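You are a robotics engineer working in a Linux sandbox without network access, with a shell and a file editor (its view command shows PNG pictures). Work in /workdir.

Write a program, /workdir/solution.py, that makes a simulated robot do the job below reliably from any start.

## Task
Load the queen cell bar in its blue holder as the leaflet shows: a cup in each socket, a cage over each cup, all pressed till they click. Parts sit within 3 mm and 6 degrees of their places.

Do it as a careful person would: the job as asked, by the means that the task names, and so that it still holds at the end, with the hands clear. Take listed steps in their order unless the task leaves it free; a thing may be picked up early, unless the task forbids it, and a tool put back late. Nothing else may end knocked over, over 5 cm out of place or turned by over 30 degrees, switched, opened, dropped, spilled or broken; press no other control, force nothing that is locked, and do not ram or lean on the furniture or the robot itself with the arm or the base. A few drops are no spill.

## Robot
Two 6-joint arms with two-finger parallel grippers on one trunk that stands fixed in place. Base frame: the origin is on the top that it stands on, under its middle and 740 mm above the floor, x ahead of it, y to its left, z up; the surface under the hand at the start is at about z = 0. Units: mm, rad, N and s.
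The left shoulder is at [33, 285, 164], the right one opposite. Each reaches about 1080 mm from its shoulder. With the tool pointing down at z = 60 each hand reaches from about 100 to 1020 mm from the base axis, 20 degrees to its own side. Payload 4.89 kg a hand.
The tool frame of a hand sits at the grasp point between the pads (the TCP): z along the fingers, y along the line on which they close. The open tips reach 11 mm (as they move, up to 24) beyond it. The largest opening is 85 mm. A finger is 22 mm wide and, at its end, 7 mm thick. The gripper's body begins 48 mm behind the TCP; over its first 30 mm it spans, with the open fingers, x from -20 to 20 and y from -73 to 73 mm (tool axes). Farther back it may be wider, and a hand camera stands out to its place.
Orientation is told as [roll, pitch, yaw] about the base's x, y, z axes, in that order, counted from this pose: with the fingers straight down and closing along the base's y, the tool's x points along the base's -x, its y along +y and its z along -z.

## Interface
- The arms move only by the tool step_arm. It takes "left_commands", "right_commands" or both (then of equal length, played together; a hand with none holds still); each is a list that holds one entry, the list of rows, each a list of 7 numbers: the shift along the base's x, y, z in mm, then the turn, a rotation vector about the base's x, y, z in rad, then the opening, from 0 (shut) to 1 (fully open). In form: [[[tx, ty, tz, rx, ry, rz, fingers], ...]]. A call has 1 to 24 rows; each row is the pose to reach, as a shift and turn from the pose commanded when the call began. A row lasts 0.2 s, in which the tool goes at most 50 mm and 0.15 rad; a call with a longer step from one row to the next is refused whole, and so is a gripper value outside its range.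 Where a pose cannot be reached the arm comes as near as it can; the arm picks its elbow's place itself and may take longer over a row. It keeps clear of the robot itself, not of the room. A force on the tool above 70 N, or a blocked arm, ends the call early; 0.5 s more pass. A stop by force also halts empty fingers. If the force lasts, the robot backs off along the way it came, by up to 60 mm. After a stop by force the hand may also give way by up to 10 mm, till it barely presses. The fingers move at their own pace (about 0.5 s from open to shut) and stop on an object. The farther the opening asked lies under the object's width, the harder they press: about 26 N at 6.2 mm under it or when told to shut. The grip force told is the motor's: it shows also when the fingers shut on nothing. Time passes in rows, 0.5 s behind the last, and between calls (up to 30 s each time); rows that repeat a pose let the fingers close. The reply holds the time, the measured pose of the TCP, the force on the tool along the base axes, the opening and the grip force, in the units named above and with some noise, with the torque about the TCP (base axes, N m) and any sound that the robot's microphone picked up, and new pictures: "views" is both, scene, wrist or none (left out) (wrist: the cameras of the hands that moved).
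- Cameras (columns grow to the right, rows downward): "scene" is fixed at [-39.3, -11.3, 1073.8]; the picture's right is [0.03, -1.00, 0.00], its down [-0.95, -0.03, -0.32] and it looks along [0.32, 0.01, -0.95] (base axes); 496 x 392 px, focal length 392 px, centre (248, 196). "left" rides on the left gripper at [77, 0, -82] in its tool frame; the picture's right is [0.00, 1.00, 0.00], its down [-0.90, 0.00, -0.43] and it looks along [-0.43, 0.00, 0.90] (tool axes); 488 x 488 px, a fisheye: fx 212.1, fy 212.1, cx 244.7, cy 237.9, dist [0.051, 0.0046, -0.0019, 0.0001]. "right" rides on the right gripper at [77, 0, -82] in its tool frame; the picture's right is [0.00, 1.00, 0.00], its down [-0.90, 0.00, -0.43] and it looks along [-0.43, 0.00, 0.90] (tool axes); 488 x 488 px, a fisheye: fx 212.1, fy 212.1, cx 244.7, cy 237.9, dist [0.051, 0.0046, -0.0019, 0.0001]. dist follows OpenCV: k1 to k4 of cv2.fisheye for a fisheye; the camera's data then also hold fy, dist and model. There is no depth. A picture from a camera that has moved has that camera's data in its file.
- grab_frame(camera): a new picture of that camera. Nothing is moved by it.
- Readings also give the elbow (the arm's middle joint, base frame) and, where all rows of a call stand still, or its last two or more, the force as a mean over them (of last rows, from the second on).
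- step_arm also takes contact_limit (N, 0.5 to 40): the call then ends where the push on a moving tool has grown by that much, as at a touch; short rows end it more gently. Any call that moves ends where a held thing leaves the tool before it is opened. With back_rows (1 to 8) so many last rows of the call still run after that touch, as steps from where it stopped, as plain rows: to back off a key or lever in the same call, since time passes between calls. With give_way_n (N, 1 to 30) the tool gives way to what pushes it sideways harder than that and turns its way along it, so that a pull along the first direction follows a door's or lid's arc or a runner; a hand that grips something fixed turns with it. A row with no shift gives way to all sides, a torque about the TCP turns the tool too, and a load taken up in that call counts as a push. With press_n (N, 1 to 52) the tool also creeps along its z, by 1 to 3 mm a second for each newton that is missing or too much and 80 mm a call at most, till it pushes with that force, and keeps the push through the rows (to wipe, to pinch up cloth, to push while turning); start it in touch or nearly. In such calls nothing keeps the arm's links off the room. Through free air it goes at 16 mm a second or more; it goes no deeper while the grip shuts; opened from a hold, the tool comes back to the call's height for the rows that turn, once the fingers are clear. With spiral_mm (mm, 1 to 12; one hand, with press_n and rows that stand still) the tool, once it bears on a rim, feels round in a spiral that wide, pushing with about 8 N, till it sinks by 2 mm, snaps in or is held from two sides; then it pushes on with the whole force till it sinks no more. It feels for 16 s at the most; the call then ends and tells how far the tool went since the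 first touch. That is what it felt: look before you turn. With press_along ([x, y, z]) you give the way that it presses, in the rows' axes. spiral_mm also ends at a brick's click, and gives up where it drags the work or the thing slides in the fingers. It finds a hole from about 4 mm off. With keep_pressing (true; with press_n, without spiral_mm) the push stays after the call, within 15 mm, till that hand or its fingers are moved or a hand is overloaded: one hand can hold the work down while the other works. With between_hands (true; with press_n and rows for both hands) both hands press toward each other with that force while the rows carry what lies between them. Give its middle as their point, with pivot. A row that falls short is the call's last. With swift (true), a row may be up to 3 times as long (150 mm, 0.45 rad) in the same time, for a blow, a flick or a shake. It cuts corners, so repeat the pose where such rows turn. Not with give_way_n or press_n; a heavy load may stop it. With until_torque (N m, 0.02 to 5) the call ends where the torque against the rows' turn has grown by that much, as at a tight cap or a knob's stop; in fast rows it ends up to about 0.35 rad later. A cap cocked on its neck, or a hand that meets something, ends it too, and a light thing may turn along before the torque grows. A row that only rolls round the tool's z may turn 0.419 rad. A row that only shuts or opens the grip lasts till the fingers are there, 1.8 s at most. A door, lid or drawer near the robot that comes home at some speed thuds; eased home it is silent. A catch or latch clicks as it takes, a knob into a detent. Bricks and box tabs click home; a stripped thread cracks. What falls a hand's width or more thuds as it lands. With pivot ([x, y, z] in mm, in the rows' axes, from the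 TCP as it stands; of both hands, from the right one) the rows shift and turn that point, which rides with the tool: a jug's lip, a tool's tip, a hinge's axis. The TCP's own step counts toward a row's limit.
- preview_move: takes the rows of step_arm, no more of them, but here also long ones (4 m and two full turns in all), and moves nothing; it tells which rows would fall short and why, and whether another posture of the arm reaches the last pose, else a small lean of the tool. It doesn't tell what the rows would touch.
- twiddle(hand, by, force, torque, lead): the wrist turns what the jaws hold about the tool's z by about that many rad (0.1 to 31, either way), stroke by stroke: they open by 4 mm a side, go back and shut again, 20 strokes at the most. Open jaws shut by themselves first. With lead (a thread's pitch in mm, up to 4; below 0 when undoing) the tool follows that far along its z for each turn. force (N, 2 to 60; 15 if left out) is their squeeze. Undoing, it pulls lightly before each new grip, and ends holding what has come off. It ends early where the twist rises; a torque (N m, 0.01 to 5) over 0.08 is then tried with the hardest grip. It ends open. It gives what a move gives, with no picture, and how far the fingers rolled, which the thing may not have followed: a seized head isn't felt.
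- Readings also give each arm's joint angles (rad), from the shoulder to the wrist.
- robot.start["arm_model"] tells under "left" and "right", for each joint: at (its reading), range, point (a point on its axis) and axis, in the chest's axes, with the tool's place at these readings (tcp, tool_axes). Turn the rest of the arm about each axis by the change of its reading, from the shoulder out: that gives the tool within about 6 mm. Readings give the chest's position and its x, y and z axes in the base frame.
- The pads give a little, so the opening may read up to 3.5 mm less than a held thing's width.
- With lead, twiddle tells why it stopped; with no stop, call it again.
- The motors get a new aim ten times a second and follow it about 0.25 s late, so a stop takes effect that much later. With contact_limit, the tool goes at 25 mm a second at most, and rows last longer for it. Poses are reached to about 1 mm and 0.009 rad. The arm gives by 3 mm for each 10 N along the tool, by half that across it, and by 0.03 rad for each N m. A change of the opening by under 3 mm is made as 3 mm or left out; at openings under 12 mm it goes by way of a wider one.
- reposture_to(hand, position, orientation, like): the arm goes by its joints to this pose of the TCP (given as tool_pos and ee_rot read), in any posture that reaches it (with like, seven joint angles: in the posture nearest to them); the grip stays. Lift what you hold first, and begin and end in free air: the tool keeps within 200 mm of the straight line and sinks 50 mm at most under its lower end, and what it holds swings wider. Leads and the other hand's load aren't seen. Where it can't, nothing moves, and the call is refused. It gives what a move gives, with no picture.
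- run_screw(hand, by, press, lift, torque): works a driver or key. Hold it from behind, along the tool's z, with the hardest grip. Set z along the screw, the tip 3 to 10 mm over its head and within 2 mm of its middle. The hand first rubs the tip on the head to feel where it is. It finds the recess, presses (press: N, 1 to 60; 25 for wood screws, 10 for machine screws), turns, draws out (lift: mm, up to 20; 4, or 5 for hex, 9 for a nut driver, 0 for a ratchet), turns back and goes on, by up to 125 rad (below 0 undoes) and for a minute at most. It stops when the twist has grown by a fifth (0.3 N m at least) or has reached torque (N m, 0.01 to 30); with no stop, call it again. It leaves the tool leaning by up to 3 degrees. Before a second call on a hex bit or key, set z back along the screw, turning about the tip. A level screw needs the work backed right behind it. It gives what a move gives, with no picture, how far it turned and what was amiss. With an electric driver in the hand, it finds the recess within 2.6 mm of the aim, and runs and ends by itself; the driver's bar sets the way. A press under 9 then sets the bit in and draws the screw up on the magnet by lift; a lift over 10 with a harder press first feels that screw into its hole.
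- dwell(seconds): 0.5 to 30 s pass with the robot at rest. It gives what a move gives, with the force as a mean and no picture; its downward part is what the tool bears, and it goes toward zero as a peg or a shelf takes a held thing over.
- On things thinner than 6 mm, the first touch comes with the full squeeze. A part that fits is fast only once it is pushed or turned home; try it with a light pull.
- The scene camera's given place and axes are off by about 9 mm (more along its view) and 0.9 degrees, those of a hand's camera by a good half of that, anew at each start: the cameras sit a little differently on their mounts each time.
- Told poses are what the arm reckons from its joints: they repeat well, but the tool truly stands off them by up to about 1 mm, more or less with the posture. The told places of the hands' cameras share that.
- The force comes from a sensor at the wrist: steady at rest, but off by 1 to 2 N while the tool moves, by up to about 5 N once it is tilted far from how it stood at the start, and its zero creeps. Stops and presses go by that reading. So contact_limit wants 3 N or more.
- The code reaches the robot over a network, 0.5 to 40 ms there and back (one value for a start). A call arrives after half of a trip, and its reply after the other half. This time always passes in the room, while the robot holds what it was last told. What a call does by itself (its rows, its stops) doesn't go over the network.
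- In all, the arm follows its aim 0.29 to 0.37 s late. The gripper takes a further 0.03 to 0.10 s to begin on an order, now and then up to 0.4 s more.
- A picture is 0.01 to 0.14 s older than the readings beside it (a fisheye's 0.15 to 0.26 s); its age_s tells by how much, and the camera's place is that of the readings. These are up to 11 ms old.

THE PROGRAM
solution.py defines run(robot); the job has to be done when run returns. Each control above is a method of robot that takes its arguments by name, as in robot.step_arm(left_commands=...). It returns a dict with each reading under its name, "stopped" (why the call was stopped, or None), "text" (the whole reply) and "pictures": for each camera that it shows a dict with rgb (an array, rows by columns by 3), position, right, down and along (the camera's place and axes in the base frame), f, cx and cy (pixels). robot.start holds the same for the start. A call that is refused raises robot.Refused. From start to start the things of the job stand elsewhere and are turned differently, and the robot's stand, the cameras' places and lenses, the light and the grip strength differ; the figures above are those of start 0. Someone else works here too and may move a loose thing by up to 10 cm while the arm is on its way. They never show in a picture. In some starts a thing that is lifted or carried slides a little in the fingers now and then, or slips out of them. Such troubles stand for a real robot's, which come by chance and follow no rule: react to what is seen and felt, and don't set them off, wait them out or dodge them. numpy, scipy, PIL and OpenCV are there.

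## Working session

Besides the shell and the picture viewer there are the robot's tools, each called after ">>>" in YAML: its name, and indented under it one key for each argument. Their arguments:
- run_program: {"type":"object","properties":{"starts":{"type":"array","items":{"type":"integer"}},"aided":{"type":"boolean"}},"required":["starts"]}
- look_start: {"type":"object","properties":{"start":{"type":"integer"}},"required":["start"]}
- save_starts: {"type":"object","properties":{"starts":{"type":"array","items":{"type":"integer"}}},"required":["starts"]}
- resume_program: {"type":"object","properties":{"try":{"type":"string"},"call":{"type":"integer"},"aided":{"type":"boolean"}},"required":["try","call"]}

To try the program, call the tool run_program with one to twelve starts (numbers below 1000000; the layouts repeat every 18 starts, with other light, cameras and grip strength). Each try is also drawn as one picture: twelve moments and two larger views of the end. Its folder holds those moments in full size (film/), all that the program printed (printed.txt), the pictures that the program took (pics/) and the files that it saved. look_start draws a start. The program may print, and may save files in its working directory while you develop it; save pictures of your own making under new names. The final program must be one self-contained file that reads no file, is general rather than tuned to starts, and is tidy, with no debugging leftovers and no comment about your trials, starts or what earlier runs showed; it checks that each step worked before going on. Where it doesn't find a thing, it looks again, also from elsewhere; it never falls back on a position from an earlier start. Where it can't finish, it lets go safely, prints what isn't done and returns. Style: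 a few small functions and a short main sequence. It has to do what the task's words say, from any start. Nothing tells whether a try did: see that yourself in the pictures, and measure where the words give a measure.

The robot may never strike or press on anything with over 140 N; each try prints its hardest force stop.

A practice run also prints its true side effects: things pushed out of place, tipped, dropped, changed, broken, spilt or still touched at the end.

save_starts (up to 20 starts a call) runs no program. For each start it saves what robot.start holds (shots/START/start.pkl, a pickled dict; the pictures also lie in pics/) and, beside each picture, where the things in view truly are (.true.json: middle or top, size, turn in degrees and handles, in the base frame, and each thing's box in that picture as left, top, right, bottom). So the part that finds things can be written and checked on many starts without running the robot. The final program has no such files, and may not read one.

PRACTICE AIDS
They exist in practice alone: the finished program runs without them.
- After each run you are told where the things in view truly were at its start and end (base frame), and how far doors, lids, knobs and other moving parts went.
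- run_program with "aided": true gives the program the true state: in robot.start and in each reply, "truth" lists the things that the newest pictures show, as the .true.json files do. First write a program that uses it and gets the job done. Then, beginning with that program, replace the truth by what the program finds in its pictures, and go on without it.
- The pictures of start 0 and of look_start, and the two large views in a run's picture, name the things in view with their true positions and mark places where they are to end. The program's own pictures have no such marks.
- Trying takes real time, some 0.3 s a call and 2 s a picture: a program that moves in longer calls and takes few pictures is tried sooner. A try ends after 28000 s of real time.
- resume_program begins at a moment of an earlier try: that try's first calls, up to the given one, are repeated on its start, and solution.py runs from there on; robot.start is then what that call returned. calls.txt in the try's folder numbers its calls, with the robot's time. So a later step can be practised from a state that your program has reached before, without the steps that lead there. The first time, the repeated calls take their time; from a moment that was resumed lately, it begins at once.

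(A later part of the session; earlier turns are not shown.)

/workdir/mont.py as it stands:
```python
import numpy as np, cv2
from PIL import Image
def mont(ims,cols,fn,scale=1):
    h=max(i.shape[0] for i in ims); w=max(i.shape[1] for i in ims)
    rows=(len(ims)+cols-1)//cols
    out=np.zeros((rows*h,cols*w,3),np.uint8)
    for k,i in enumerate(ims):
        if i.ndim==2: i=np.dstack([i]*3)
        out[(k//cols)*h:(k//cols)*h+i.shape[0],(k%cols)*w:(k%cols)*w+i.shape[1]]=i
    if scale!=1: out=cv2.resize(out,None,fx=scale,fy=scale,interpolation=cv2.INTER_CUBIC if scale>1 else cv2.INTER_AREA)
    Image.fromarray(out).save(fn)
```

```bash
cd /workdir && cat src/c_move.py src/d_plan.py
```

```text
# ---------------------------------------------------------------- the hands

class Setback(Exception):
    """A step did not go as planned."""


class Lost(Setback):
    """Things are no longer where they were last seen."""


def finger_depth(opening):
    """How far the fingertips reach beyond the TCP."""
    return np.sqrt(57.5 ** 2 - (opening / 2 - 5.5) ** 2) - 33


@functools.lru_cache(None)
def hand_shape(opening):
    """Balls (x, y, z, radius) in the tool frame that cover the fingers, the gripper and the camera."""
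    half, tip = opening / 2, finger_depth(opening)
    ends = [(x, 0) for x in (-11, -5.5, 0, 5.5, 11)]
    edges = [(x, back) for x in (-11, 11) for back in (7, 14, 21, 28)]
    finger = [(x, half + y, tip - back, 0) for x, back in ends + edges for y in (0, 7)]
    finger += [(x, half + y, tip - back, 7) for x, y, back in
               ((-7, 8, 35), (7, 8, 35), (-13, 7, 44), (13, 7, 44), (-7, 25, 50), (7, 25, 50), (0, 17, 43))]
    finger += [(0, half / 2 + 40, tip / 2 - 62, 12), (0, 58, -72, 12), (-12, 20, -60, 12), (12, 20, -60, 12)]
    body = [(0, 0, -98, 42), (0, 0, -140, 42), (0, 0, -190, 46), (0, 0, -WRIST, 62), (82, 0, -92, 26)]
    return np.vstack([finger, np.array(finger) * [1, -1, 1, 1], body])


def angle_between(a, b):
    return Rotation.from_matrix(a.rot @ b.rot.T).magnitude()


def subdivided(waypoints, shift=45.0, spin=0.11):
    """Poses along the waypoints, after the first, no farther apart than `shift` and `spin`."""
    poses = []
    for a, b in zip(waypoints, waypoints[1:]):
        vector = Rotation.from_matrix(b.rot @ a.rot.T).as_rotvec()
        count = int(max(np.linalg.norm(b.pos - a.pos) / shift, np.linalg.norm(vector) / spin)) + 1
        poses += [Pose(a.pos + (b.pos - a.pos) * t, turn(vector * t) @ a.rot) for t in np.arange(1, count + 1) / count]
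    return poses


def at_height(pose, height):
    return pose.shifted(UP * (height - pose.pos[2]))


class Arm:
    def __init__(self, robot, side):
        self.robot, self.side, self.sign = robot, side, 1 if side == "left" else -1
        self.base = np.array([60.0, 420.0 * self.sign, 0.0])
        self.rest = Pose(np.array([450.0, 480.0 * self.sign, 330.0]), TOOL_DOWN)
        self.mount, self.opening, self.clicked, self.task = np.zeros(6), 85.0, False, None
        self.read(robot.start)

    def read(self, reply):
        rot = Rotation.from_euler("xyz", reply[self.side + "_ee_rot"]).as_matrix() @ TOOL_DOWN
        self.pose = Pose(np.array(reply[self.side + "_tool_pos"], float), rot)
        self.width = reply[self.side + "_grip_width"]
        self.force = np.array(reply[self.side + "_contact_force"], float)
        self.clicked |= any(sound in reply["text"] for sound in ("snap", "click"))

    def wrist_axes(self, pose):
        """The axes of the fourth and the fifth joint when the tool has this place and direction."""
        x, y, _ = pose(-WRIST * UP) - self.base
        azimuth = np.arctan2(y, x) + self.sign * np.arcsin(min(1, 134 / np.hypot(x, y)))
        fourth = heading(azimuth + self.sign * np.pi / 2)
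        return fourth, unit(self.sign * np.cross(pose.axis, fourth))

    def twist(self, pose):
        """The angle of the last joint."""
        x, y, _ = self.wrist_axes(pose)[1] @ pose.rot
        return np.arctan2(y, -x)

    def slack(self, pose):
        """Roughly how many mm a pose lies within the reach of this arm; negative outside it."""
        wrist = pose(-WRIST * UP)
        own, other = gap(wrist, self.base), gap(wrist, self.base * [1, -1, 1])
        sideways = abs(self.wrist_axes(pose)[0] @ pose.axis)
        return min(own - 260, other - 270, 800 - own, 100 * (2.95 - abs(self.twist(pose))), 300 * (0.88 - sideways))

    def shape(self, pose, openings, load=()):
        """Balls in the base frame that cover hand, wrist and load."""
        balls = np.vstack([*(hand_shape(round(opening)) for opening in openings), *load])
        fourth, fifth = self.wrist_axes(pose)
        knuckle = pose(-WRIST * UP) - 100 * fifth
        return np.vstack([np.column_stack([pose(balls[:, :3]), balls[:, 3]]),
                          [*knuckle, 62], [*(knuckle + 127 * fourth), 62]])

    def swing(self, start, goal):
        """Waypoints that take the wrist round the arm's base and keep the last joint within its range."""
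        def state(pose):
            x, y, _ = pose(-WRIST * UP) - self.base
            return np.array([np.hypot(x, y), np.arctan2(y, x), pose.pos[2], self.twist(pose), *pose.axis])

        count = int(max(np.linalg.norm(goal.pos - start.pos) / 80, abs(state(goal) - state(start))[3:].max() / 0.4))
        waypoints = []
        for radius, azimuth, height, twist, *axis in np.linspace(state(start), state(goal), count + 2)[1:-1]:
            axis = unit(np.array(axis))
            pose = at_height(Pose(self.base + radius * heading(azimuth) + WRIST * axis, axes_of(axis, EX)), height)
            waypoints.append(Pose(pose.pos, pose.rot @ turn(UP * (twist - self.twist(pose)))))
        return waypoints + [goal]

    def commands(self, poses):
        rows, spin = [], np.zeros(3)
        for pose in poses:
            short = Rotation.from_matrix(pose.rot @ self.pose.rot.T).as_rotvec()
            spin = min(short, short - 2 * np.pi * unit(short), key=lambda vector: np.linalg.norm(vector - spin))
            rows.append([*map(float, pose.pos - self.pose.pos), *map(float, spin), float(self.opening) / 85])
        return {self.side + "_commands": [rows]}

    def can_follow(self, waypoints):
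        picks = np.unique(np.linspace(0, len(waypoints) - 1, 24).round().astype(int))
        try:
            reply = self.robot.preview_move(**self.commands([waypoints[i] for i in picks]))
        except self.robot.Refused:
            return False
        return "every row is in reach" in reply["text"]

    def step(self, poses, **options):
        reply = self.robot.step_arm(**self.commands(poses), **options)
        self.read(reply)
        if self.task and self.width < self.task.grasp.width - 5:
            self.task = None
            raise Lost("the thing slipped out of the fingers")
        return reply

    def move(self, *waypoints, pace=45.0):
        """Go through free air."""
        poses = subdivided([self.pose, *waypoints], pace)
        for first in range(0, len(poses), 20):
            chunk = poses[first:first + 20]
            stopped = self.step(chunk)["stopped"]
            if stopped or np.linalg.norm(self.pose.pos - chunk[-1].pos) > 8 or angle_between(self.pose, chunk[-1]) > 0.08:
                raise Setback(f"the {self.side} arm did not get there: {stopped or 'out of reach'}")

    def settle(self, goal, point, tolerance=0.4):
        """Bring a point of the tool frame closely to where it lies when the tool is at the goal."""
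        for _ in range(4):
            log("     settle", _, self.pose(point) - goal(point), round(angle_between(self.pose, goal), 3))
            if np.linalg.norm(self.pose(point) - goal(point)) < tolerance:
                return
            self.step([Pose(goal(point) - self.pose.rot @ point, self.pose.rot)] * 2)

    def lower(self, depth, force=5.0, pace=1.0):
        """Go straight down until something is touched; tells whether that happened."""
        poses = subdivided([self.pose, self.pose.shifted(-UP * depth)], pace)
        return any(self.step(poses[first:first + 24], contact_limit=force)["stopped"] for first in range(0, len(poses), 24))

    def push(self, force):
        """Push straight down with this force and ease off again."""
        self.step([self.pose] * 8, press_n=force)
        self.step(subdivided([self.pose, self.pose.shifted(UP * (force / 3 + 3))], 8.0))

    def grip(self, opening):
        self.opening = np.clip(opening, 0, 85)
        self.step([self.pose] * 3)

    def look(self):
        self.step([self.pose])
        picture = self.robot.grab_frame(camera=self.side)["pictures"][self.side]
        return View(picture, self.pose, self.width, self.mount)


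# ---------------------------------------------------------------- what stands where, and how to get at it

class Obstacles:
    def __init__(self, blocks):
        self.places = np.array([block.pose.pos for block in blocks])
        self.axes = np.array([block.pose.rot for block in blocks])
        self.sizes = np.array([(block.half_x, block.half_y, block.top, block.corner) for block in blocks], float)

    def clearance(self, balls):
        """The least room round these balls; heights are known best, so room above a block counts threefold."""
        local = (balls[:, :3] - self.places[:, None]) @ self.axes
        half_x, half_y, top, corner = self.sizes.T[..., None]
        x, y = abs(local[..., 0]) - half_x + corner, abs(local[..., 1]) - half_y + corner
        beside = np.hypot(x.clip(0), y.clip(0)) + np.maximum(x, y).clip(None, 0) - corner - balls[:, 3]
        return np.maximum(beside, 3 * (local[..., 2] - top - balls[:, 3])).min()


def box_block(pose, box):
    low, high = np.array(box, float)
    return Block(Pose(pose((low + high) / 2 * [1, 1, 0]), pose.rot), *(high - low)[:2] / 2, high[2])


def post(pose, radius, top):
    return Block(pose, radius, radius, top, radius)


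def blocks_of(thing):
    pose = thing.pose
    if isinstance(thing, Bar):
        return [box_block(pose, BAR)] + [post(Pose(pose(socket), pose.rot), 11, SOCKET_TOP - 3) for socket in SOCKETS]
    radius, half = thing.kind.radius, thing.kind.length / 2
    if abs(pose.axis[2]) > 0.8:
        return [post(Pose(thing.middle, np.eye(3)), radius, half)]
    return [Block(Pose(thing.middle, pose.rot[:, [1, 2, 0]]), radius, half, radius, 2)]


def leaflet_block(edge):
    return Block(edge * Pose(np.array([93.0, 0, 133]), turn(-EY * np.radians(55))), 170, 220, 15)


@dataclass(eq=False)
class Grasp:
    """The tool's pose in the frame of the thing that it takes; `cost` counts against it like lacking room."""
    tool: Pose
    width: float
    opening: float
    cost: float = 0.0


def pinch(toward, across, width, corner):
    """The tool pointing `toward`, closing along `across`, with the lowest corner of its pads at `corner`."""
    rot = np.column_stack([np.cross(across, toward), across, toward])
    return Pose(corner - rot @ [11 * np.sign(round(rot[0, 0] * -1, 3)), 0, finger_depth(width)], rot)


def slanted(pitch, roll=0.0):
    """Both ways round, the directions (toward, across) of a tool that leans from a thing's x towards its z."""
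    rot = turn(UP * np.radians(roll)) @ turn(-EY * np.radians(pitch))
    return [(rot @ -EX, rot @ EY * way) for way in (1, -1)]


@functools.lru_cache(None)
def setting_grasps(kind):
    """Grasps that lean towards a lying part's top, so that it can be turned upright and set in its socket."""
    width = 2 * kind.radius
    grasps = []
    for pitch, margin in itertools.product((40, 32, 48, 55, 25), (7, 4)):
        heights = (6 + 22 * np.cos(np.radians(pitch)),) if kind is CUP else (46, 56, 36)
        for (way, (toward, across)), (rank, height) in itertools.product(enumerate(slanted(pitch)), enumerate(heights)):
            corner = np.array([-7 if kind is CUP else -10, 0, height])
            grasps.append(Grasp(pinch(toward, across, width, corner), width, width + 2 * margin,
                                abs(pitch - 40) / 20 + way / 2 + rank / 4))
    return grasps


@functools.lru_cache(None)
def shifting_grasps(kind):
    """All manner of grasps that will do for moving a lying part to another place."""
    width, middle, grasps = 2 * kind.radius, kind.length / 2, []
    depths = (7, 4.5, 2.5) if kind is CUP else (10, 6, 3)
    places = (16, 11, 21) if kind is CUP else (36, 24, 48, 14, 58)
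    for pitch, roll, depth, place, margin in itertools.product((0, 22, -22, 45, -45), (0, 20, -20), depths, places, (7, 3.5)):
        cost = abs(pitch) / 40 + abs(roll) / 12 + (depths[0] - depth) / 3 + abs(place - places[0]) / 12
        corner = turn(UP * np.radians(roll)) @ [-depth, 0, place]
        grasps += [Grasp(pinch(*way, width, corner), width, width + 2 * margin, cost) for way in slanted(pitch, roll)]
    for lean, depth, aside, way in itertools.product((0, 22, -22, 45, -45), depths, (0, 6, -6), (1, -1)):
        tool = pinch(turn(UP * np.radians(lean)) @ -EX, UP * way, kind.length, np.array([-depth, aside, middle]))
        grasps.append(Grasp(tool, kind.length, kind.length + 13, 1 + abs(lean) / 40 + (depths[0] - depth + abs(aside)) / 3))
    return grasps


def bar_grasps():
    """Grasps across the bar's width, in a frame that lies on the bar like that of a lying part."""
    to_bar = Pose(np.zeros(3), np.array([[0, -1, 0], [0, 0, -1], [1, 0, 0]], float))
    grasps = []
    for pitch, place, margin in itertools.product((0, 15, -15, 30, -30, 45, -45), range(-60, 61, 15), (9, 5)):
        cost = abs(pitch) / 15 + abs(place) / 25
        grasps += [Grasp(to_bar * pinch(*way, 36, np.array([2, 0, place])), 36, 36 + 2 * margin, cost) for way in slanted(pitch)]
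    return grasps


@dataclass(eq=False)
class Move:
    """A way to take a thing from where it lies to a goal."""
    merit: float
    arm: Arm
    thing: object
    grasp: Grasp
    goal: Pose

    @property
    def load(self):
        """Balls in the tool frame that cover the held thing."""
        held = replace(self.thing, pose=self.grasp.tool.inverse())
        return [(*point, 22 if isinstance(held, Bar) else held.kind.radius) for point in held.spine]


def room(arm, obstacles, tool, openings, enough=6.0):
    slack = arm.slack(tool)
    if slack < 0:
        return -99.0
    balls = arm.shape(tool, openings)
    return min(obstacles.clearance(balls), 3 * (balls[:, 2] - balls[:, 3]).min(), enough) + min(slack, 80) / 80 - 1


def moves(arms, obstacles, thing, grasps, goals, least):
    """The moves that leave at least so much room at both ends."""
    found = []
    for arm in arms:
        picks = [(room(arm, obstacles, thing.pose * grasp.tool, (grasp.opening, grasp.width)), grasp) for grasp in grasps]
        picks = sorted([(space - grasp.cost, grasp) for space, grasp in picks if space > least], key=lambda pick: -pick[0])
        for (merit, grasp), goal in itertools.product(picks[:8], goals):
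            space = room(arm, obstacles, goal * grasp.tool, (grasp.width + 8, grasp.width))
            if space > least:
                found.append(Move(merit + space, arm, thing, grasp, goal))
    return found


def route(arm, obstacles, start, goal):
    """Waypoints straight up, across at the lowest clear height, and straight down to the goal."""
    load = arm.task.load if arm.task else ()
    for height in (80, 105, 130, 160, 190, 220, 270, 340):
        height = max(height, start.pos[2], goal.pos[2])
        across = [at_height(start, height), *arm.swing(at_height(start, height), at_height(goal, height))]
        shapes = (arm.shape(pose, (arm.opening,), load) for pose in subdivided(across, 25.0))
        if all(obstacles.clearance(balls - [0, 0, 6, 0]) > 15 and (balls[:, 2] - balls[:, 3]).min() > 30 for balls in shapes):
            break
    return across + [goal]
```

```bash
cd /workdir && cat src/e_job.py src/dev.py; cat lg.sh
```

```text
class Bench:
    """What the robot knows of the table."""

    def __init__(self, robot):
        self.arms = [Arm(robot, "right"), Arm(robot, "left")]
        self.fixed = [post(flat_pose(10, 0, 0), 50, 110)] + [post(flat_pose(*arm.base[:2], 0), 80, 110) for arm in self.arms]
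        self.holder = self.bar = None
        self.leaflet, self.woodwork, self.loose, self.seated, self.misses = [], [], [], [], []
        self.surveys, self.surveyed, self.bar_seated = 0, False, False

    def obstacles(self, without=None):
        things = [thing for thing in (self.bar, *self.loose, *self.seated) if thing not in (None, without)]
        return Obstacles(self.fixed + self.leaflet + self.woodwork + [block for thing in things for block in blocks_of(thing)])

    def park(self, but=None):
        for arm in self.arms:
            if arm is not but and np.linalg.norm(arm.pose.pos - arm.rest.pos) > 20:
                arm.move(*route(arm, self.obstacles(), arm.pose, arm.rest))

    def travel(self, arm, goal):
        self.park(but=arm)
        arm.move(*route(arm, self.obstacles(), arm.pose, goal), pace=30.0 if arm.task else 45.0)

    def views_from(self, arm, poses):
        arm.opening, views = 85.0, []
        for pose in poses:
            self.travel(arm, pose)
            views.append(arm.look())
        return views

    def masks(self, view, part):
        """Whether what looks like a part is rather the bar, what stands on it, or the leaflet."""
        blocks = self.leaflet + [block for thing in (self.bar, *self.seated) for block in blocks_of(thing)]
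        sight = np.linspace(view.camera().pos, part.middle, 60)
        return Obstacles(blocks).clearance(np.column_stack([sight, np.zeros(60)])) < 0

    def update_parts(self, views):
        """Replace what is known of the loose parts below these views by what the views show."""
        below = [part for part in self.loose if all(shows_whole(v, part) and slant(v, part.middle) < 0.8 for v in views)]
        seen = [part for view in views for part in lying_parts(view) if not self.masks(view, part)]
        parts = []
        for part, match in sorted((located(part, views) for part in below + seen), key=lambda found: -found[1]):
            if match > 0.4 and not any(overlaps(part, other) for other in parts):
                log("   part", part.kind.name, part.middle, part.pose.axis, round(match, 2))
                parts.append(part)
        rest = [part for part in self.loose if part not in below and not any(overlaps(part, new) for new in parts)]
        self.loose = rest + parts
        self.loose = rest + [levelled(part, views) if self.on_table(part) else part for part in parts]

    def on_table(self, part):
        """Whether a part lies on the table alone, leaning on nothing."""
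        beneath = np.column_stack([part.spine[:, :2], np.zeros((5, 2))])
        return self.obstacles(part).clearance(beneath) > 4 or part.spine[:, 2].max() < part.kind.radius + 4


# ---------------------------------------------------------------- looking

def lookout(target, offset, yaw, tilt=0.0):
    """The tool pose that has the target at this offset from the camera, which looks down with a tilt."""
    rot = turn(UP * yaw) @ turn(EY * (0.4445 - tilt)) @ TOOL_DOWN
    return Pose(target - rot @ (CAMERA_PLACE + CAMERA_AXES @ offset), rot)


def overview(bench):
    """Views of the whole table; each time they are taken with the cameras turned another way."""
    views, yaw = [], (0, 0.9, -0.9)[bench.surveys % 3]
    bench.surveys += 1
    for arm in bench.arms:
        spots = [(x, 25 + y * arm.sign, 218.0) for x, y in ((487, 355), (310, 355), (267, 115), (487, 115))]
        views += bench.views_from(arm, [Pose(np.array(spot), turn(UP * yaw) @ TOOL_DOWN) for spot in spots])
    return views


def calibrate(bench, arm, holder):
    """Find how the hand's camera sits on its mount, and the holder's exact place, from four views of the holder."""
    spots = ((0, 0, 190), (-60, -np.pi / 2, 190), (0, 0, 270), (60, np.pi / 2, 190))
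    views = bench.views_from(arm, [lookout(holder([0, y * arm.sign, 15]), UP * distance, yaw * arm.sign, 0.25)
                                   for y, yaw, distance in spots])
    blueness = [view.rgb[..., 2] - view.rgb[..., 0] for view in views]
    pose, match = fit(holder, holder_outline, views, blueness, (10, 10, 0.5, 1e-3, 1e-3, 0.05), (14, 8, 4, 2, 2), arm.mount)
    log("calibrated", arm.side, pose.pos, arm.mount, match)
    if match < 0.5:
        raise Lost("the holder's outline was not found")
    return pose


def survey(bench):
    views = overview(bench)
    if not bench.holder:
        rough = find_holder(Mosaic(views))
        if not rough:
            raise Lost("the holder was not found")
        left, right = (calibrate(bench, arm, rough) for arm in bench.arms[::-1])
        bench.holder = Pose((left.pos + right.pos) / 2 * [1, 1, 0], left.rot)
        bench.fixed += [box_block(bench.holder, box) for box in (PLATE, *SUPPORTS, *POCKETS)]
    mosaic = Mosaic(views)
    leaflet, bar = find_leaflet(mosaic), bench.bar.pose if bench.bar_seated else find_bar(mosaic)
    if not bar:
        raise Lost("the bar was not found")
    bench.bar, bench.leaflet, bench.loose = Bar(bar), [leaflet_block(leaflet)] if leaflet else bench.leaflet, []
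    bench.woodwork = find_woodwork(mosaic, bench.holder, [])
    bench.update_parts(views)
    bench.woodwork, bench.surveyed = find_woodwork(mosaic, bench.holder, bench.loose), True
    log("surveyed", len(bench.loose), "bar", bar.pos, "leaflet", leaflet and leaflet.pos, [(b.pose.pos[:2], b.top) for b in bench.woodwork if b.top != 22])


def close_views(bench, arm, thing, near):
    """Two close views of a thing, with the tool turned as like the pose `near` as can be."""
    obstacles, distance = bench.obstacles(), 200 if isinstance(thing, Bar) else 160
    pairs = [[lookout(thing.middle, np.array([side, ahead, distance + more]), yaw) for side in (-40, 40)]
             for more in (0, 40, 80) for ahead in (-25, -70) for yaw in np.radians(range(0, 360, 20))]
    pairs.sort(key=lambda pair: angle_between(pair[0], near) + pair[0].pos[2] / 80 + gap(pair[0].pos, thing.middle) / 60)
    bench.park(but=arm)
    for first, second in pairs:
        if all(room(arm, obstacles, pose, (85,), 20) > 15 for pose in (first, second)):
            if arm.can_follow(route(arm, obstacles, arm.pose, first) + [second]):
                views = bench.views_from(arm, [first])
                arm.move(second)
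                return views + [arm.look()]
    raise Setback("there is no place to look from")


def inspect(bench, arm, thing, near):
    """Look closely at a thing and at the parts round it; returns the thing as it lies now."""
    views = close_views(bench, arm, thing, near)
    if isinstance(thing, Bar):
        bench.bar, match = located(thing, views, (0, 12, 22, 30))
        log("bar", bench.bar.pose.pos, bench.bar.pose.rot[:, 1], match)
        if match < 0.6:
            raise Lost("the bar is not where it was")
    bench.update_parts(views)
    if isinstance(thing, Bar):
        return bench.bar
    for part in sorted(bench.loose, key=lambda part: gap(part.middle, thing.middle)):
        if part.kind is thing.kind and gap(part.middle, thing.middle) < 25:
            return part
    raise Lost(f"a {thing.kind.name} is not where it was")


def check_hold(move):
    """Look at the held thing, and correct the grasp if it has slid in the fingers."""
    arm = move.arm
    view = arm.look()
    view.tool, view.clear = Pose(np.zeros(3), np.eye(3)), np.ones_like(view.clear)
    held = replace(move.thing, pose=move.grasp.tool.inverse())
    spin = (0.05, 0.005, 0.005) if isinstance(held, Bar) else (0.01, 0.05, 0.01)
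    seen, match = fit_thing(held, [view], (3, 0.5, 3), (8, 4, 2), spin)
    change = held.pose.inverse() * seen.pose
    for t in bench_truth(arm):
        if gap(t["centre"], arm.pose(held.middle)) < 20 and abs(t["centre"][2] - arm.pose(held.middle)[2]) < 15 and (isinstance(held, Bar) or held.kind.name in t["name"]):
            log("  true", held.pose.inverse()(arm.pose.inverse()(t["centre"])) - held.pose.inverse()(held.middle), t["tilt"])
    log("  hold", held.pose.inverse()(seen.middle) - held.pose.inverse()(held.middle), Rotation.from_matrix(change.rot).as_rotvec(degrees=True), round(match, 2), "grasp", move.grasp.tool.pos, Rotation.from_matrix(move.grasp.tool.rot).as_rotvec().round(4).tolist())


# ---------------------------------------------------------------- handling

def best_move(bench, candidates):
    """The best of these moves that its arm can really follow; grasps that have missed before come last."""
    def merit(move):
        pick = move.thing.pose * move.grasp.tool
        return move.merit - 3 * sum(gap(pick.pos, miss.pos) < 8 and angle_between(pick, miss) < 0.3 for miss in bench.misses)

    obstacles = bench.obstacles()
    for move in sorted(candidates, key=merit, reverse=True)[:60]:
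        arm, pick, place = move.arm, move.thing.pose * move.grasp.tool, move.goal * move.grasp.tool
        bench.park(but=arm)
        if arm.can_follow(route(arm, obstacles, arm.pose, pick) + route(arm, obstacles, pick, place)):
            log("move", arm.side, round(move.merit, 1), move.thing.middle, "tool", pick.axis, pick.rot[:, 0], "to", move.goal.pos, place.axis, move.grasp.opening)
            return move
    return None


def take(bench, things, grasps, goals, least):
    """Pick up the best placed of these things so that it can be brought to one of its goals.

    Returns the move that has begun, or None if none of the things can be got at.
    """
    def choose(arms, things, least):
        return best_move(bench, [move for thing in things for move in
                                 moves(arms, bench.obstacles(thing), thing, grasps(thing), goals(thing), least)])

    move = choose(bench.arms, things, least)
    if move:
        thing = inspect(bench, move.arm, move.thing, move.thing.pose * move.grasp.tool)
        move = choose([move.arm], [thing], least - 1)
        if not move:
            raise Setback("on a closer look there is no room for the fingers")
        pick_up(bench, move)
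    return move


def pick_up(bench, move):
    arm, grasp = move.arm, move.grasp
    tool, tip = move.thing.pose * grasp.tool, UP * finger_depth(grasp.width)
    bench.misses.append(tool)
    arm.opening = grasp.opening
    bench.travel(arm, tool.shifted(UP * 35))
    arm.settle(tool.shifted(UP * 35), tip, 0.5)
    if arm.lower(arm.pose(tip)[2] - tool(tip)[2] - 2, 5, 3) and arm.pose(tip)[2] > tool(tip)[2] + 4:
        raise Lost("the fingers met something on the way down")
    arm.settle(tool, tip)
    log("  at grasp", arm.pose(tip) - tool(tip), arm.force)
    arm.grip(grasp.width - 8)
    log("  gripped", arm.width, arm.force)
    if not -4 < arm.width - grasp.width < 2:
        arm.grip(grasp.opening)
        raise Setback("the fingers did not close on the thing")
    bench.misses.pop()
    arm.task, arm.clicked = move, False
    if move.thing in bench.loose:
        bench.loose.remove(move.thing)


def let_go(arm):
    grasp, arm.task = arm.task.grasp, None
    arm.grip(grasp.width + 8)
    arm.move(arm.pose.shifted(UP * 45), pace=15.0)


def lay_down(bench, arm, goal):
    """Lay the held thing on the table."""
    move = arm.task
    bench.travel(arm, goal.shifted(UP * 20) * move.grasp.tool)
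    arm.lower(24, 4, 1.5)
    let_go(arm)
    if isinstance(move.thing, Part):
        bench.loose.append(Part(move.thing.kind, goal))


def insert(bench, move, above):
    """Lower the held thing into its place; where it lands on a rim, feel round for the way in."""
    arm = move.arm
    bench.travel(arm, move.goal.shifted(UP * above) * move.grasp.tool)
    check_hold(move)
    foot, centre, offsets, lowest = move.grasp.tool.inverse().pos, np.zeros(3), [(0, 0)], np.inf
    while offsets:
        spot = centre + [*offsets.pop(0), 0]
        arm.settle(move.goal * Pose(spot + UP * above, np.eye(3)) * move.grasp.tool, foot)
        arm.lower(above + 2, 8, 1.5)
        height = arm.pose(foot)[2] - move.goal.pos[2]
        log("  down", spot[:2], move.goal.inverse()(arm.pose(foot)), arm.force)
        if height < 3.5:
            return let_go(arm)
        if height < lowest - 3:
            centre, offsets, lowest = spot, list(FEELING), height
        above = height + 3
        arm.move(arm.pose.shifted(UP * 3))
    raise Setback("it would not go in")


def press_home(bench, arm, part):
    """Press a part that stands in its place till it clicks. Returns how far it stands proud: 0 once it is home,
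    below 0 if it is not there."""
    top, tip = part.spine[-1], UP * finger_depth(0)
    above = Pose(top + tip + UP * 14, TOOL_DOWN)
    above = Pose(above.pos, above.rot @ turn(UP * (np.clip(arm.twist(arm.pose), -2, 2) - arm.twist(above))))
    arm.opening = 0.0
    bench.travel(arm, above)
    arm.settle(above, tip, 0.8)
    for force in (24, 34, 45, None):
        arm.lower(arm.pose(tip)[2] - top[2] + 4, 4)
        proud = arm.pose(tip)[2] - top[2]
        log("  top", arm.pose(tip) - top, arm.clicked)
        if -2 < proud < 1.5 and arm.clicked or not force and -2 < proud < 0.3:
            proud = 0
        if not force or proud == 0 or not -2 < proud < 11:
            break
        arm.push(force if proud < 3 else 10)
    arm.move(above)
    return proud


def free_places(bench, part):
    """Poses on free table nearby in which a part lies well for being set in its socket."""
    obstacles, kind = bench.obstacles(), part.kind
    spots = [np.array([x, y, 0.0]) for x in range(190, 461, 15) for y in range(-380, 381, 15)]
    spots = [spot for spot in spots if all(gap(spot, arm.base) > 230 for arm in bench.arms)]
    spots.sort(key=lambda spot: gap(spot, part.middle) / 15 - min(obstacles.clearance(np.array([[*spot, 0]])), 75))
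    places, grasp = [], setting_grasps(kind)[0]
    while spots and len(places) < 14:
        for yaw in np.radians(range(0, 360, 30)):
            pose = lying(kind, spots[0] + UP * (kind.radius + 1), heading(yaw)).pose
            if any(room(arm, obstacles, pose * grasp.tool, (grasp.opening + 20,), 9) > 5.5 for arm in bench.arms):
                places.append(pose)
        spots = [spot for spot in spots if gap(spot, spots[0]) > 70]
    return places


def make_way(bench, wanted, movable=True):
    """Move one of the wanted things, or else a part that lies close to them, to a free place."""
    close = [part for part in bench.loose if part not in wanted
             and any(gap(part.middle, thing.spine).min() < 70 for thing in wanted)]
    own = wanted if movable else []
    for parts, least in ((own, 2), (close, 2), (own, -1), (close, -1), (own, -5)):
        move = take(bench, parts, lambda part: shifting_grasps(part.kind), lambda part: free_places(bench, part), least)
        if move:
            return lay_down(bench, move.arm, move.goal)
    raise Lost("nothing can be got at")


# ---------------------------------------------------------------- the job

def seat_bar(bench):
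    on_holder = [part for part in bench.loose if (abs(bench.holder.inverse()(part.spine))[:, :2] < [45, 150]).all(1).any()]
    if on_holder:
        return make_way(bench, on_holder)
    seats = [bench.holder * flat_pose(0, 0, yaw, BAR_SEAT) for yaw in (0, np.pi)]
    move = take(bench, [bench.bar], lambda bar: bar_grasps(), lambda bar: seats, 2)
    if not move:
        return make_way(bench, [bench.bar], movable=False)
    insert(bench, move, 20)
    bench.bar = Bar(move.goal)
    bar = inspect(bench, move.arm, bench.bar, move.arm.pose)
    if np.linalg.norm(bar.spine - Bar(move.goal).spine, axis=1).max() > 3:
        raise Setback("the bar does not sit in the holder")
    bench.bar, bench.bar_seated = Bar(seats[0]), True
    return True


def set_part(bench, kind, socket):
    seats = [bench.bar.pose * flat_pose(*socket[:2], yaw, kind.seat) for yaw in np.radians(range(0, 360, 20))]
    parts, seated = [part for part in bench.loose if part.kind is kind], Part(kind, seats[0])
    if len(parts) + sum(part.kind is kind for part in bench.seated) < len(SOCKETS):
        arm = min(bench.arms, key=lambda arm: gap(arm.pose.pos, seated.middle))
        arm.clicked = False
        if press_home(bench, arm, seated) == 0:
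            bench.seated.append(seated)
            return True
    if not parts:
        raise Lost(f"no {kind.name} is in sight")
    move = take(bench, parts, lambda part: setting_grasps(kind) if part.level else [], lambda part: seats, 2)
    if not move:
        return make_way(bench, parts)
    insert(bench, move, 13 if kind is CUP else 40)
    bench.seated.append(seated)
    proud = press_home(bench, move.arm, seated)
    if proud == 0:
        return True
    bench.seated.pop()
    if proud > 0:
        pick_up(bench, replace(move, thing=Part(kind, move.goal.shifted(UP * proud))))
        lay_down(bench, move.arm, move.thing.pose)
    raise Lost(f"the {kind.name} did not click home")


def withdraw(bench):
    """Put back whatever is held, and lift the hands clear."""
    for arm in bench.arms:
        try:
            if arm.task:
                lay_down(bench, arm, arm.task.thing.pose)
        except Setback:
            bench.surveyed = False
            if arm.task:
                arm.lower(arm.pose.pos[2], 4, 4)
                let_go(arm)
        arm.step(subdivided([arm.pose, at_height(arm.pose, max(arm.pose.pos[2], 130))]))


def achieve(bench, step, *arguments):
    """Repeat a step till it tells that it is done, recovering from setbacks."""
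    for _ in range(16):
        try:
            if not bench.surveyed:
                survey(bench)
            if step(bench, *arguments):
                return True
        except Setback as setback:
            print("Trying again:", setback)
            log("SETBACK", setback)
            bench.surveyed &= not isinstance(setback, Lost)
            withdraw(bench)
    return False


def run(robot):
    bench = Bench(robot)
    steps = [("the bar", seat_bar)]
    steps += [(f"{kind.name} {number}", set_part, kind, socket)
              for kind in (CUP, CAGE) for number, socket in enumerate(SOCKETS, 1)]
    while steps and achieve(bench, *steps[0][1:]):
        log("DONE", steps.pop(0)[0])
    bench.park()
    print("Not done: " + ", ".join(step[0] for step in steps) if steps else "The cell bar is loaded.")


import builtins, pickle, time, traceback, os
_log = open("log.txt", "w")
np.set_printoptions(precision=2, suppress=True, linewidth=200)
def log(*a):
    builtins.print(*a, file=_log, flush=True)
_shots = []
def bench_truth(arm): return arm.robot.last_truth or []
_look = Arm.look
def _dev_look(self):
    v = _look(self)
    _shots.append(dict(pic=v.lens, p=v.tool.pos, R=v.tool.rot, w=self.width, side=self.side, mount=self.mount.copy(), truth=getattr(self.robot, "last_truth", None)))
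    pickle.dump(_shots[-1], open("shot%03d.pkl" % (len(_shots) - 1), "wb"))
    log("  shot", len(_shots) - 1, self.side, v.tool.pos)
    return v
Arm.look = _dev_look
class Spy:
    def __init__(s, r): s.r = r; s.start = r.start; s.Refused = r.Refused; s.n = 0; s.last_truth = None
    def __getattr__(s, name):
        f = getattr(s.r, name)
        def call(**kw):
            s.n += 1
            o = f(**kw)
            if "truth" in o and name == "grab_frame": s.last_truth = o["truth"]
            if name == "preview_move":
                if "every row is in reach" not in o["text"]: log("  #%d preview" % s.n, o["text"][:150].replace("\n", " "))
            elif name != "grab_frame":
                side = "left" if "left_commands" in kw else "right"
                ex = [l for l in o["text"].split("\n") if not l.startswith(("left_", "right_", "time", "chest", "left joints", "right joints"))]
                opts = {k: v for k, v in kw.items() if "commands" not in k}
                if ex or opts or o["stopped"]:
                    log("  #%d t%.0f" % (s.n, o["time"]), opts, o[side + "_tool_pos"], "F", o[side + "_contact_force"], "w", o[side + "_grip_width"], ex)
            return o
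        return call
_run = run
def run(robot):
    try:
        _run(Spy(robot))
    except Exception:
        log(traceback.format_exc()); builtins.print(traceback.format_exc()[-200:])
#!/bin/sh
# short form of a run's log
grep -v "shot\|   part\|contact_limit\|at grasp\|gripped\|settle\|press_n" runs/$1/log.txt | sed 's/ grasp \[.*//; s/  */ /g' | cut -c1-${2:-170}
```

```bash
cd /workdir && ls runs | tail -12; ./lg.sh 012_start0 200 | awk '/DONE cage 4/{f=1} f' | head -60; grep -c preview runs/012_start0/log.txt; grep preview runs/012_start0/log.txt | sed 's/#[0-9]*//; s/[0-9.]\+/N/g' | sort | uniq -c | sort -rn | head
```

```text
007_start8
008_start8
009_start8
010_start8
011_start4
011_start8
012_start0
012_start12
012_start15
012_start17
012_start8
012_start9
DONE cage 4
 #646 preview right hand would fall short: row 6, 7, 8 (row 6: the arm would meet the robot's body; short by 194.0 mm and 0.0 rad; another posture of the arm reache
 #647 preview right hand would fall short: row 6, 7, 8 (row 6: the arm would meet the robot's body; short by 194.0 mm and 0.0 rad; another posture of the arm reache
 #648 preview right hand would fall short: row 6, 7, 8 (row 6: the arm would meet the robot's body; short by 204.0 mm and 0.0 rad; another posture of the arm reache
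 #649 preview right hand would fall short: row 6, 7, 8 (row 6: the arm would meet the robot's body; short by 204.0 mm and 0.0 rad; another posture of the arm reache
 #650 preview right hand would fall short: row 6, 7, 8 (row 6: the arm would meet the robot's body; short by 188.0 mm and 0.0 rad; another posture of the arm reache
 #651 preview right hand would fall short: row 6, 7, 8 (row 6: the arm would meet the robot's body; short by 188.0 mm and 0.0 rad; another posture of the arm reache
 #652 preview right hand would fall short: row 6, 7, 8 (row 6: the arm would meet the robot's body; short by 203.0 mm and 0.0 rad; another posture of the arm reache
 #653 preview right hand would fall short: row 6, 7, 8 (row 6: the arm would meet the robot's body; short by 203.0 mm and 0.0 rad; another posture of the arm reache
 #654 preview right hand would fall short: row 6, 7, 8 (row 6: the arm would meet the robot's body; short by 204.0 mm and 0.0 rad; another posture of the arm reache
 #655 preview right hand would fall short: row 6, 7, 8 (row 6: the arm would meet the robot's body; short by 204.0 mm and 0.0 rad; another posture of the arm reache
 #656 preview right hand would fall short: row 6, 7, 8 (row 6: the arm would meet the robot's body; short by 188.0 mm and 0.0 rad; another posture of the arm reache
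 #657 preview right hand would fall short: row 6, 7, 8 (row 6: the arm would meet the robot's body; short by 188.0 mm and 0.0 rad; another posture of the arm reache
 #658 preview right hand would fall short: row 6, 7, 8 (row 6: the arm would meet the robot's body; short by 203.0 mm and 0.0 rad; another posture of the arm reache
 #659 preview right hand would fall short: row 6, 7, 8 (row 6: the arm would meet the robot's body; short by 203.0 mm and 0.0 rad; another posture of the arm reache
 #660 preview right hand would fall short: row 6, 7, 8 (row 6: the arm would meet the robot's body; short by 218.0 mm and 0.0 rad; another posture of the arm reache
 #661 preview right hand would fall short: row 6, 7, 8 (row 6: the arm would meet the robot's body; short by 218.0 mm and 0.0 rad; another posture of the arm reache
 #662 preview right hand would fall short: row 6, 7, 8 (row 6: the arm would meet the robot's body; short by 218.0 mm and 0.0 rad; another posture of the arm reache
 #663 preview right hand would fall short: row 6, 7, 8 (row 6: the arm would meet the robot's body; short by 218.0 mm and 0.0 rad; another posture of the arm reache
 #664 preview right hand would fall short: row 6, 7, 8 (row 6: the arm would meet the robot's body; short by 218.0 mm and 0.0 rad; another posture of the arm reache
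 #665 preview right hand would fall short: row 6, 7, 8, 9 (row 6: the arm would meet the robot's body; short by 218.0 mm and 0.0 rad; another posture of the arm rea
 #666 preview right hand would fall short: row 6, 7, 8 (row 6: the arm would meet the robot's body; short by 218.0 mm and 0.0 rad; another posture of the arm reache
 #667 preview right hand would fall short: row 6, 7, 8 (row 6: the arm would meet the robot's body; short by 218.0 mm and 0.0 rad; another posture of the arm reache
 #668 preview right hand would fall short: row 6, 7, 8 (row 6: the arm would meet the robot's body; short by 218.0 mm and 0.0 rad; another posture of the arm reache
 #669 preview right hand would fall short: row 6, 7, 8 (row 6: the arm would meet the robot's body; short by 218.0 mm and 0.0 rad; another posture of the arm reache
 #670 preview right hand would fall short: row 6, 7, 8 (row 6: the arm would meet the robot's body; short by 218.0 mm and 0.0 rad; another posture of the arm reache
 #671 preview right hand would fall short: row 6, 7, 8 (row 6: the arm would meet the robot's body; short by 218.0 mm and 0.0 rad; another posture of the arm reache
 #672 preview right hand would fall short: row 6, 7, 8 (row 6: the arm would meet the robot's body; short by 218.0 mm and 0.0 rad; another posture of the arm reache
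 #673 preview right hand would fall short: row 6, 7, 8, 9 (row 6: the arm would meet the robot's body; short by 218.0 mm and 0.0 rad; another posture of the arm rea
 #674 preview right hand would fall short: row 6, 7, 8 (row 6: the arm would meet the robot's body; short by 218.0 mm and 0.0 rad; another posture of the arm reache
 #675 preview right hand would fall short: row 6, 7, 8 (row 6: the arm would meet the robot's body; short by 218.0 mm and 0.0 rad; another posture of the arm reache
 #676 preview right hand would fall short: row 6, 7, 8 (row 6: the arm would meet the robot's body; short by 218.0 mm and 0.0 rad; another posture of the arm reache
 #677 preview right hand would fall short: row 6, 7, 8 (row 6: the arm would meet the robot's body; short by 218.0 mm and 0.0 rad; another posture of the arm reache
 #678 preview right hand would fall short: row 6, 7, 8, 9, 10, 11 (row 6: the arm would meet the robot's body; short by 218.0 mm and 0.0 rad; another posture of the
 #679 preview right hand would fall short: row 6, 7, 8, 9, 10, 11 (row 6: the arm would meet the robot's body; short by 218.0 mm and 0.0 rad; another posture of the
 #680 preview right hand would fall short: row 6, 7, 8 (row 6: the arm would meet the robot's body; short by 218.0 mm and 0.0 rad; another posture of the arm reache
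 #681 preview right hand would fall short: row 6, 7, 8 (row 6: the arm would meet the robot's body; short by 218.0 mm and 0.0 rad; another posture of the arm reache
 #682 preview right hand would fall short: row 6, 7, 8, 9 (row 6: the arm would meet the robot's body; short by 218.0 mm and 0.0 rad; another posture of the arm rea
 #683 preview right hand would fall short: row 6, 7, 8, 9 (row 6: the arm would meet the robot's body; short by 218.0 mm and 0.0 rad; another posture of the arm rea
 #684 preview right hand would fall short: row 6, 7, 8 (row 6: the arm would meet the robot's body; short by 218.0 mm and 0.0 rad; another posture of the arm reache
 #685 preview right hand would fall short: row 6, 7, 8 (row 6: the arm would meet the robot's body; short by 218.0 mm and 0.0 rad; another posture of the arm reache
 #686 preview right hand would fall short: row 6, 7 (row 6: the arm would meet the robot's body; short by 59.0 mm and 0.0 rad; another posture of the arm reaches th
 #687 preview right hand would fall short: row 6, 7 (row 6: the arm would meet the robot's body; short by 59.0 mm and 0.0 rad; another posture of the arm reaches th
 #688 preview right hand would fall short: row 6, 7, 8, 9 (row 6: the arm would meet the robot's body; short by 218.0 mm and 0.0 rad; another posture of the arm rea
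 #689 preview right hand would fall short: row 6, 7, 8, 9 (row 6: the arm would meet the robot's body; short by 218.0 mm and 0.0 rad; another posture of the arm rea
 #690 preview right hand would fall short: row 6, 7, 8 (row 6: the arm would meet the robot's body; short by 202.0 mm and 0.0 rad; another posture of the arm reache
 #691 preview right hand would fall short: row 6, 7, 8, 9 (row 6: the arm would meet the robot's body; short by 202.0 mm and 0.0 rad; another posture of the arm rea
 #692 preview right hand would fall short: row 6, 7, 8 (row 6: the arm would meet the robot's body; short by 202.0 mm and 0.0 rad; another posture of the arm reache
 #693 preview right hand would fall short: row 6, 7, 8 (row 6: the arm would meet the robot's body; short by 202.0 mm and 0.0 rad; another posture of the arm reache
 #694 preview right hand would fall short: row 6, 7, 8 (row 6: the arm would meet the robot's body; short by 202.0 mm and 0.0 rad; another posture of the arm reache
 #695 preview right hand would fall short: row 6, 7, 8 (row 6: the arm would meet the robot's body; short by 202.0 mm and 0.0 rad; another posture of the arm reache
 #696 preview right hand would fall short: row 6, 7, 8 (row 6: the arm would meet the robot's body; short by 202.0 mm and 0.0 rad; another posture of the arm reache
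 #697 preview right hand would fall short: row 6, 7, 8 (row 6: the arm would meet the robot's body; short by 202.0 mm and 0.0 rad; another posture of the arm reache
 #698 preview right hand would fall short: row 6, 7, 8 (row 6: the arm would meet the robot's body; short by 202.0 mm and 0.0 rad; another posture of the arm reache
 #699 preview right hand would fall short: row 6, 7, 8, 9 (row 6: the arm would meet the robot's body; short by 202.0 mm and 0.0 rad; another posture of the arm rea
 #700 preview right hand would fall short: row 6, 7, 8 (row 6: the arm would meet the robot's body; short by 202.0 mm and 0.0 rad; another posture of the arm reache
 #701 preview right hand would fall short: row 6, 7, 8 (row 6: the arm would meet the robot's body; short by 202.0 mm and 0.0 rad; another posture of the arm reache
 #702 preview right hand would fall short: row 6, 7, 8 (row 6: the arm would meet the robot's body; short by 202.0 mm and 0.0 rad; another posture of the arm reache
 #703 preview right hand would fall short: row 6, 7, 8 (row 6: the arm would meet the robot's body; short by 202.0 mm and 0.0 rad; another posture of the arm reache
 #704 preview right hand would fall short: row 6, 7, 8 (row 6: the arm would meet the robot's body; short by 202.0 mm and 0.0 rad; another posture of the arm reache
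3154
   1996    preview right hand would fall short: row N, N, N (row N: the arm would meet the robot's body; short by N mm and N rad; another posture of the arm reache
    605    preview right hand would fall short: row N, N, N, N (row N: the arm would meet the robot's body; short by N mm and N rad; another posture of the arm rea
    258    preview right hand would fall short: row N, N (row N: the arm would meet the robot's body; short by N mm and N rad; another posture of the arm reaches th
    201    preview right hand would fall short: row N, N, N, N, N, N (row N: the arm would meet the robot's body; short by N mm and N rad; another posture of the
     42    preview right hand would fall short: row N, N, N, N, N (row N: the arm would meet the robot's body; short by N mm and N rad; another posture of the arm
     24    preview right hand would fall short: row N, N, N, N, N, N, N (row N: the arm would meet the robot's body; short by N mm and N rad; another posture of
     22    preview right hand would fall short: row N, N (row N: the arm would meet the robot's body; short by N mm and N rad; another posture of the arm reaches t
      4    preview left hand would fall short: row N, N, N, N, N (row N: the arm would meet the other arm; short by N mm and N rad; another posture of the ar
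      2    preview right hand would fall short: row N, N, N, N (row N: the arm would meet the robot's body; short by N mm and N rad; another posture of the arm r
```

```bash
cd /workdir && cat summ.py | head -30; python summ.py 2>/dev/null | head -60; cat ov.py
```

```text
import json,pickle,glob,sys
import numpy as np
for s in map(int,sys.argv[1:]):
    th={}
    for c in ['scene','left','right']:
        for t in json.load(open(f'shots/{s}/pics/000_{c}.true.json'))['things']:
            th[(t['name'],tuple(t['centre']))]=t
    d=pickle.load(open(f'shots/{s}/start.pkl','rb'))
    print('==',s,'L',d['left_tool_pos'],'R',d['right_tool_pos'],'cam',d['pictures']['scene']['position'],d['pictures']['scene']['f'])
    by={}
    for k,t in sorted(th.items()):
        by.setdefault(t['name'],[]).append('(%d,%d,%d|%d%s)'%(*t['centre'],t['yaw'],'' if t['tilt'] in(0,90) else ' t%d'%t['tilt']) + ('*UP' if t['tilt']==0 and t['name'] in('roller cage','queen cell cup') else ''))
    for n,v in by.items(): print('  ',n,' '.join(v))
import sys,re,glob,pickle
log=lambda *a:0
exec(''.join(open(f'src/{f}.py').read() for f in('a_base','b_see','c_move','d_plan')))
from mont import mont
np.set_printoptions(precision=2,suppress=True,linewidth=170)
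def shot(run,i): return pickle.load(open(glob.glob(f'runs/{run}*/shot%03d.pkl'%i)[0],'rb'))
def view(s): return View(s['pic'],Pose(s['p'],s['R']),s['w'],s['mount'])
def holds(run):
    L=open(glob.glob(f'runs/{run}*/log.txt')[0]).read().split('\n'); out=[]
    for i,l in enumerate(L):
        if l.startswith('  hold'):
            s=shot(run,int([k for k in L[:i] if k.startswith('  shot')][-1].split()[1])); a,b=re.findall(r'\[(.*?)\]',l.split('grasp')[1])[:2]
            g=Pose(np.array(a.split(),float),turn(np.array(b.split(','),float)))
            v=view(s); v.tool=Pose(np.zeros(3),np.eye(3)); v.clear[:]=True
            out.append((v,Bar(g.inverse()) if s['w']>32 else Part(CUP if s['w']<20 else CAGE,g.inverse()),s))
    return out
def draw(v,things,half=70,k=3,centre=None):
    u,w=(v.project(things[0].middle) if centre is None else np.array(centre)).astype(int)
    im=np.pad(v.rgb,((half,half),(half,half),(0,0)))[w:w+2*half,u:u+2*half]
    im=cv2.resize((255*(im.clip(0,255)/255)**0.7).astype(np.uint8),None,fx=k,fy=k,interpolation=cv2.INTER_CUBIC)
    for t,c in zip(things,((255,0,255),(0,255,255))):
        eye=t.pose.inverse()(v.camera().pos)
        pts=bar_outline(eye)[0] if isinstance(t,Bar) else turned_outline(t.kind.profile,eye,t.kind.colour_change)[0]
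        for p in (v.project(t.pose(pts))-[u-half,w-half]+.5)*k-.5: cv2.circle(im,tuple(np.round(p).astype(int).tolist()),1,c,-1)
    return im
if __name__=='__main__':
    H=holds(sys.argv[1]); ids=[int(a) for a in sys.argv[2:]]
    mont([draw(H[i][0],[H[i][1]],half=80 if H[i][1].kind is CAGE else 48,k=2.5 if H[i][1].kind is CAGE else 4.17) for i in ids],3,'v/a.png')
```

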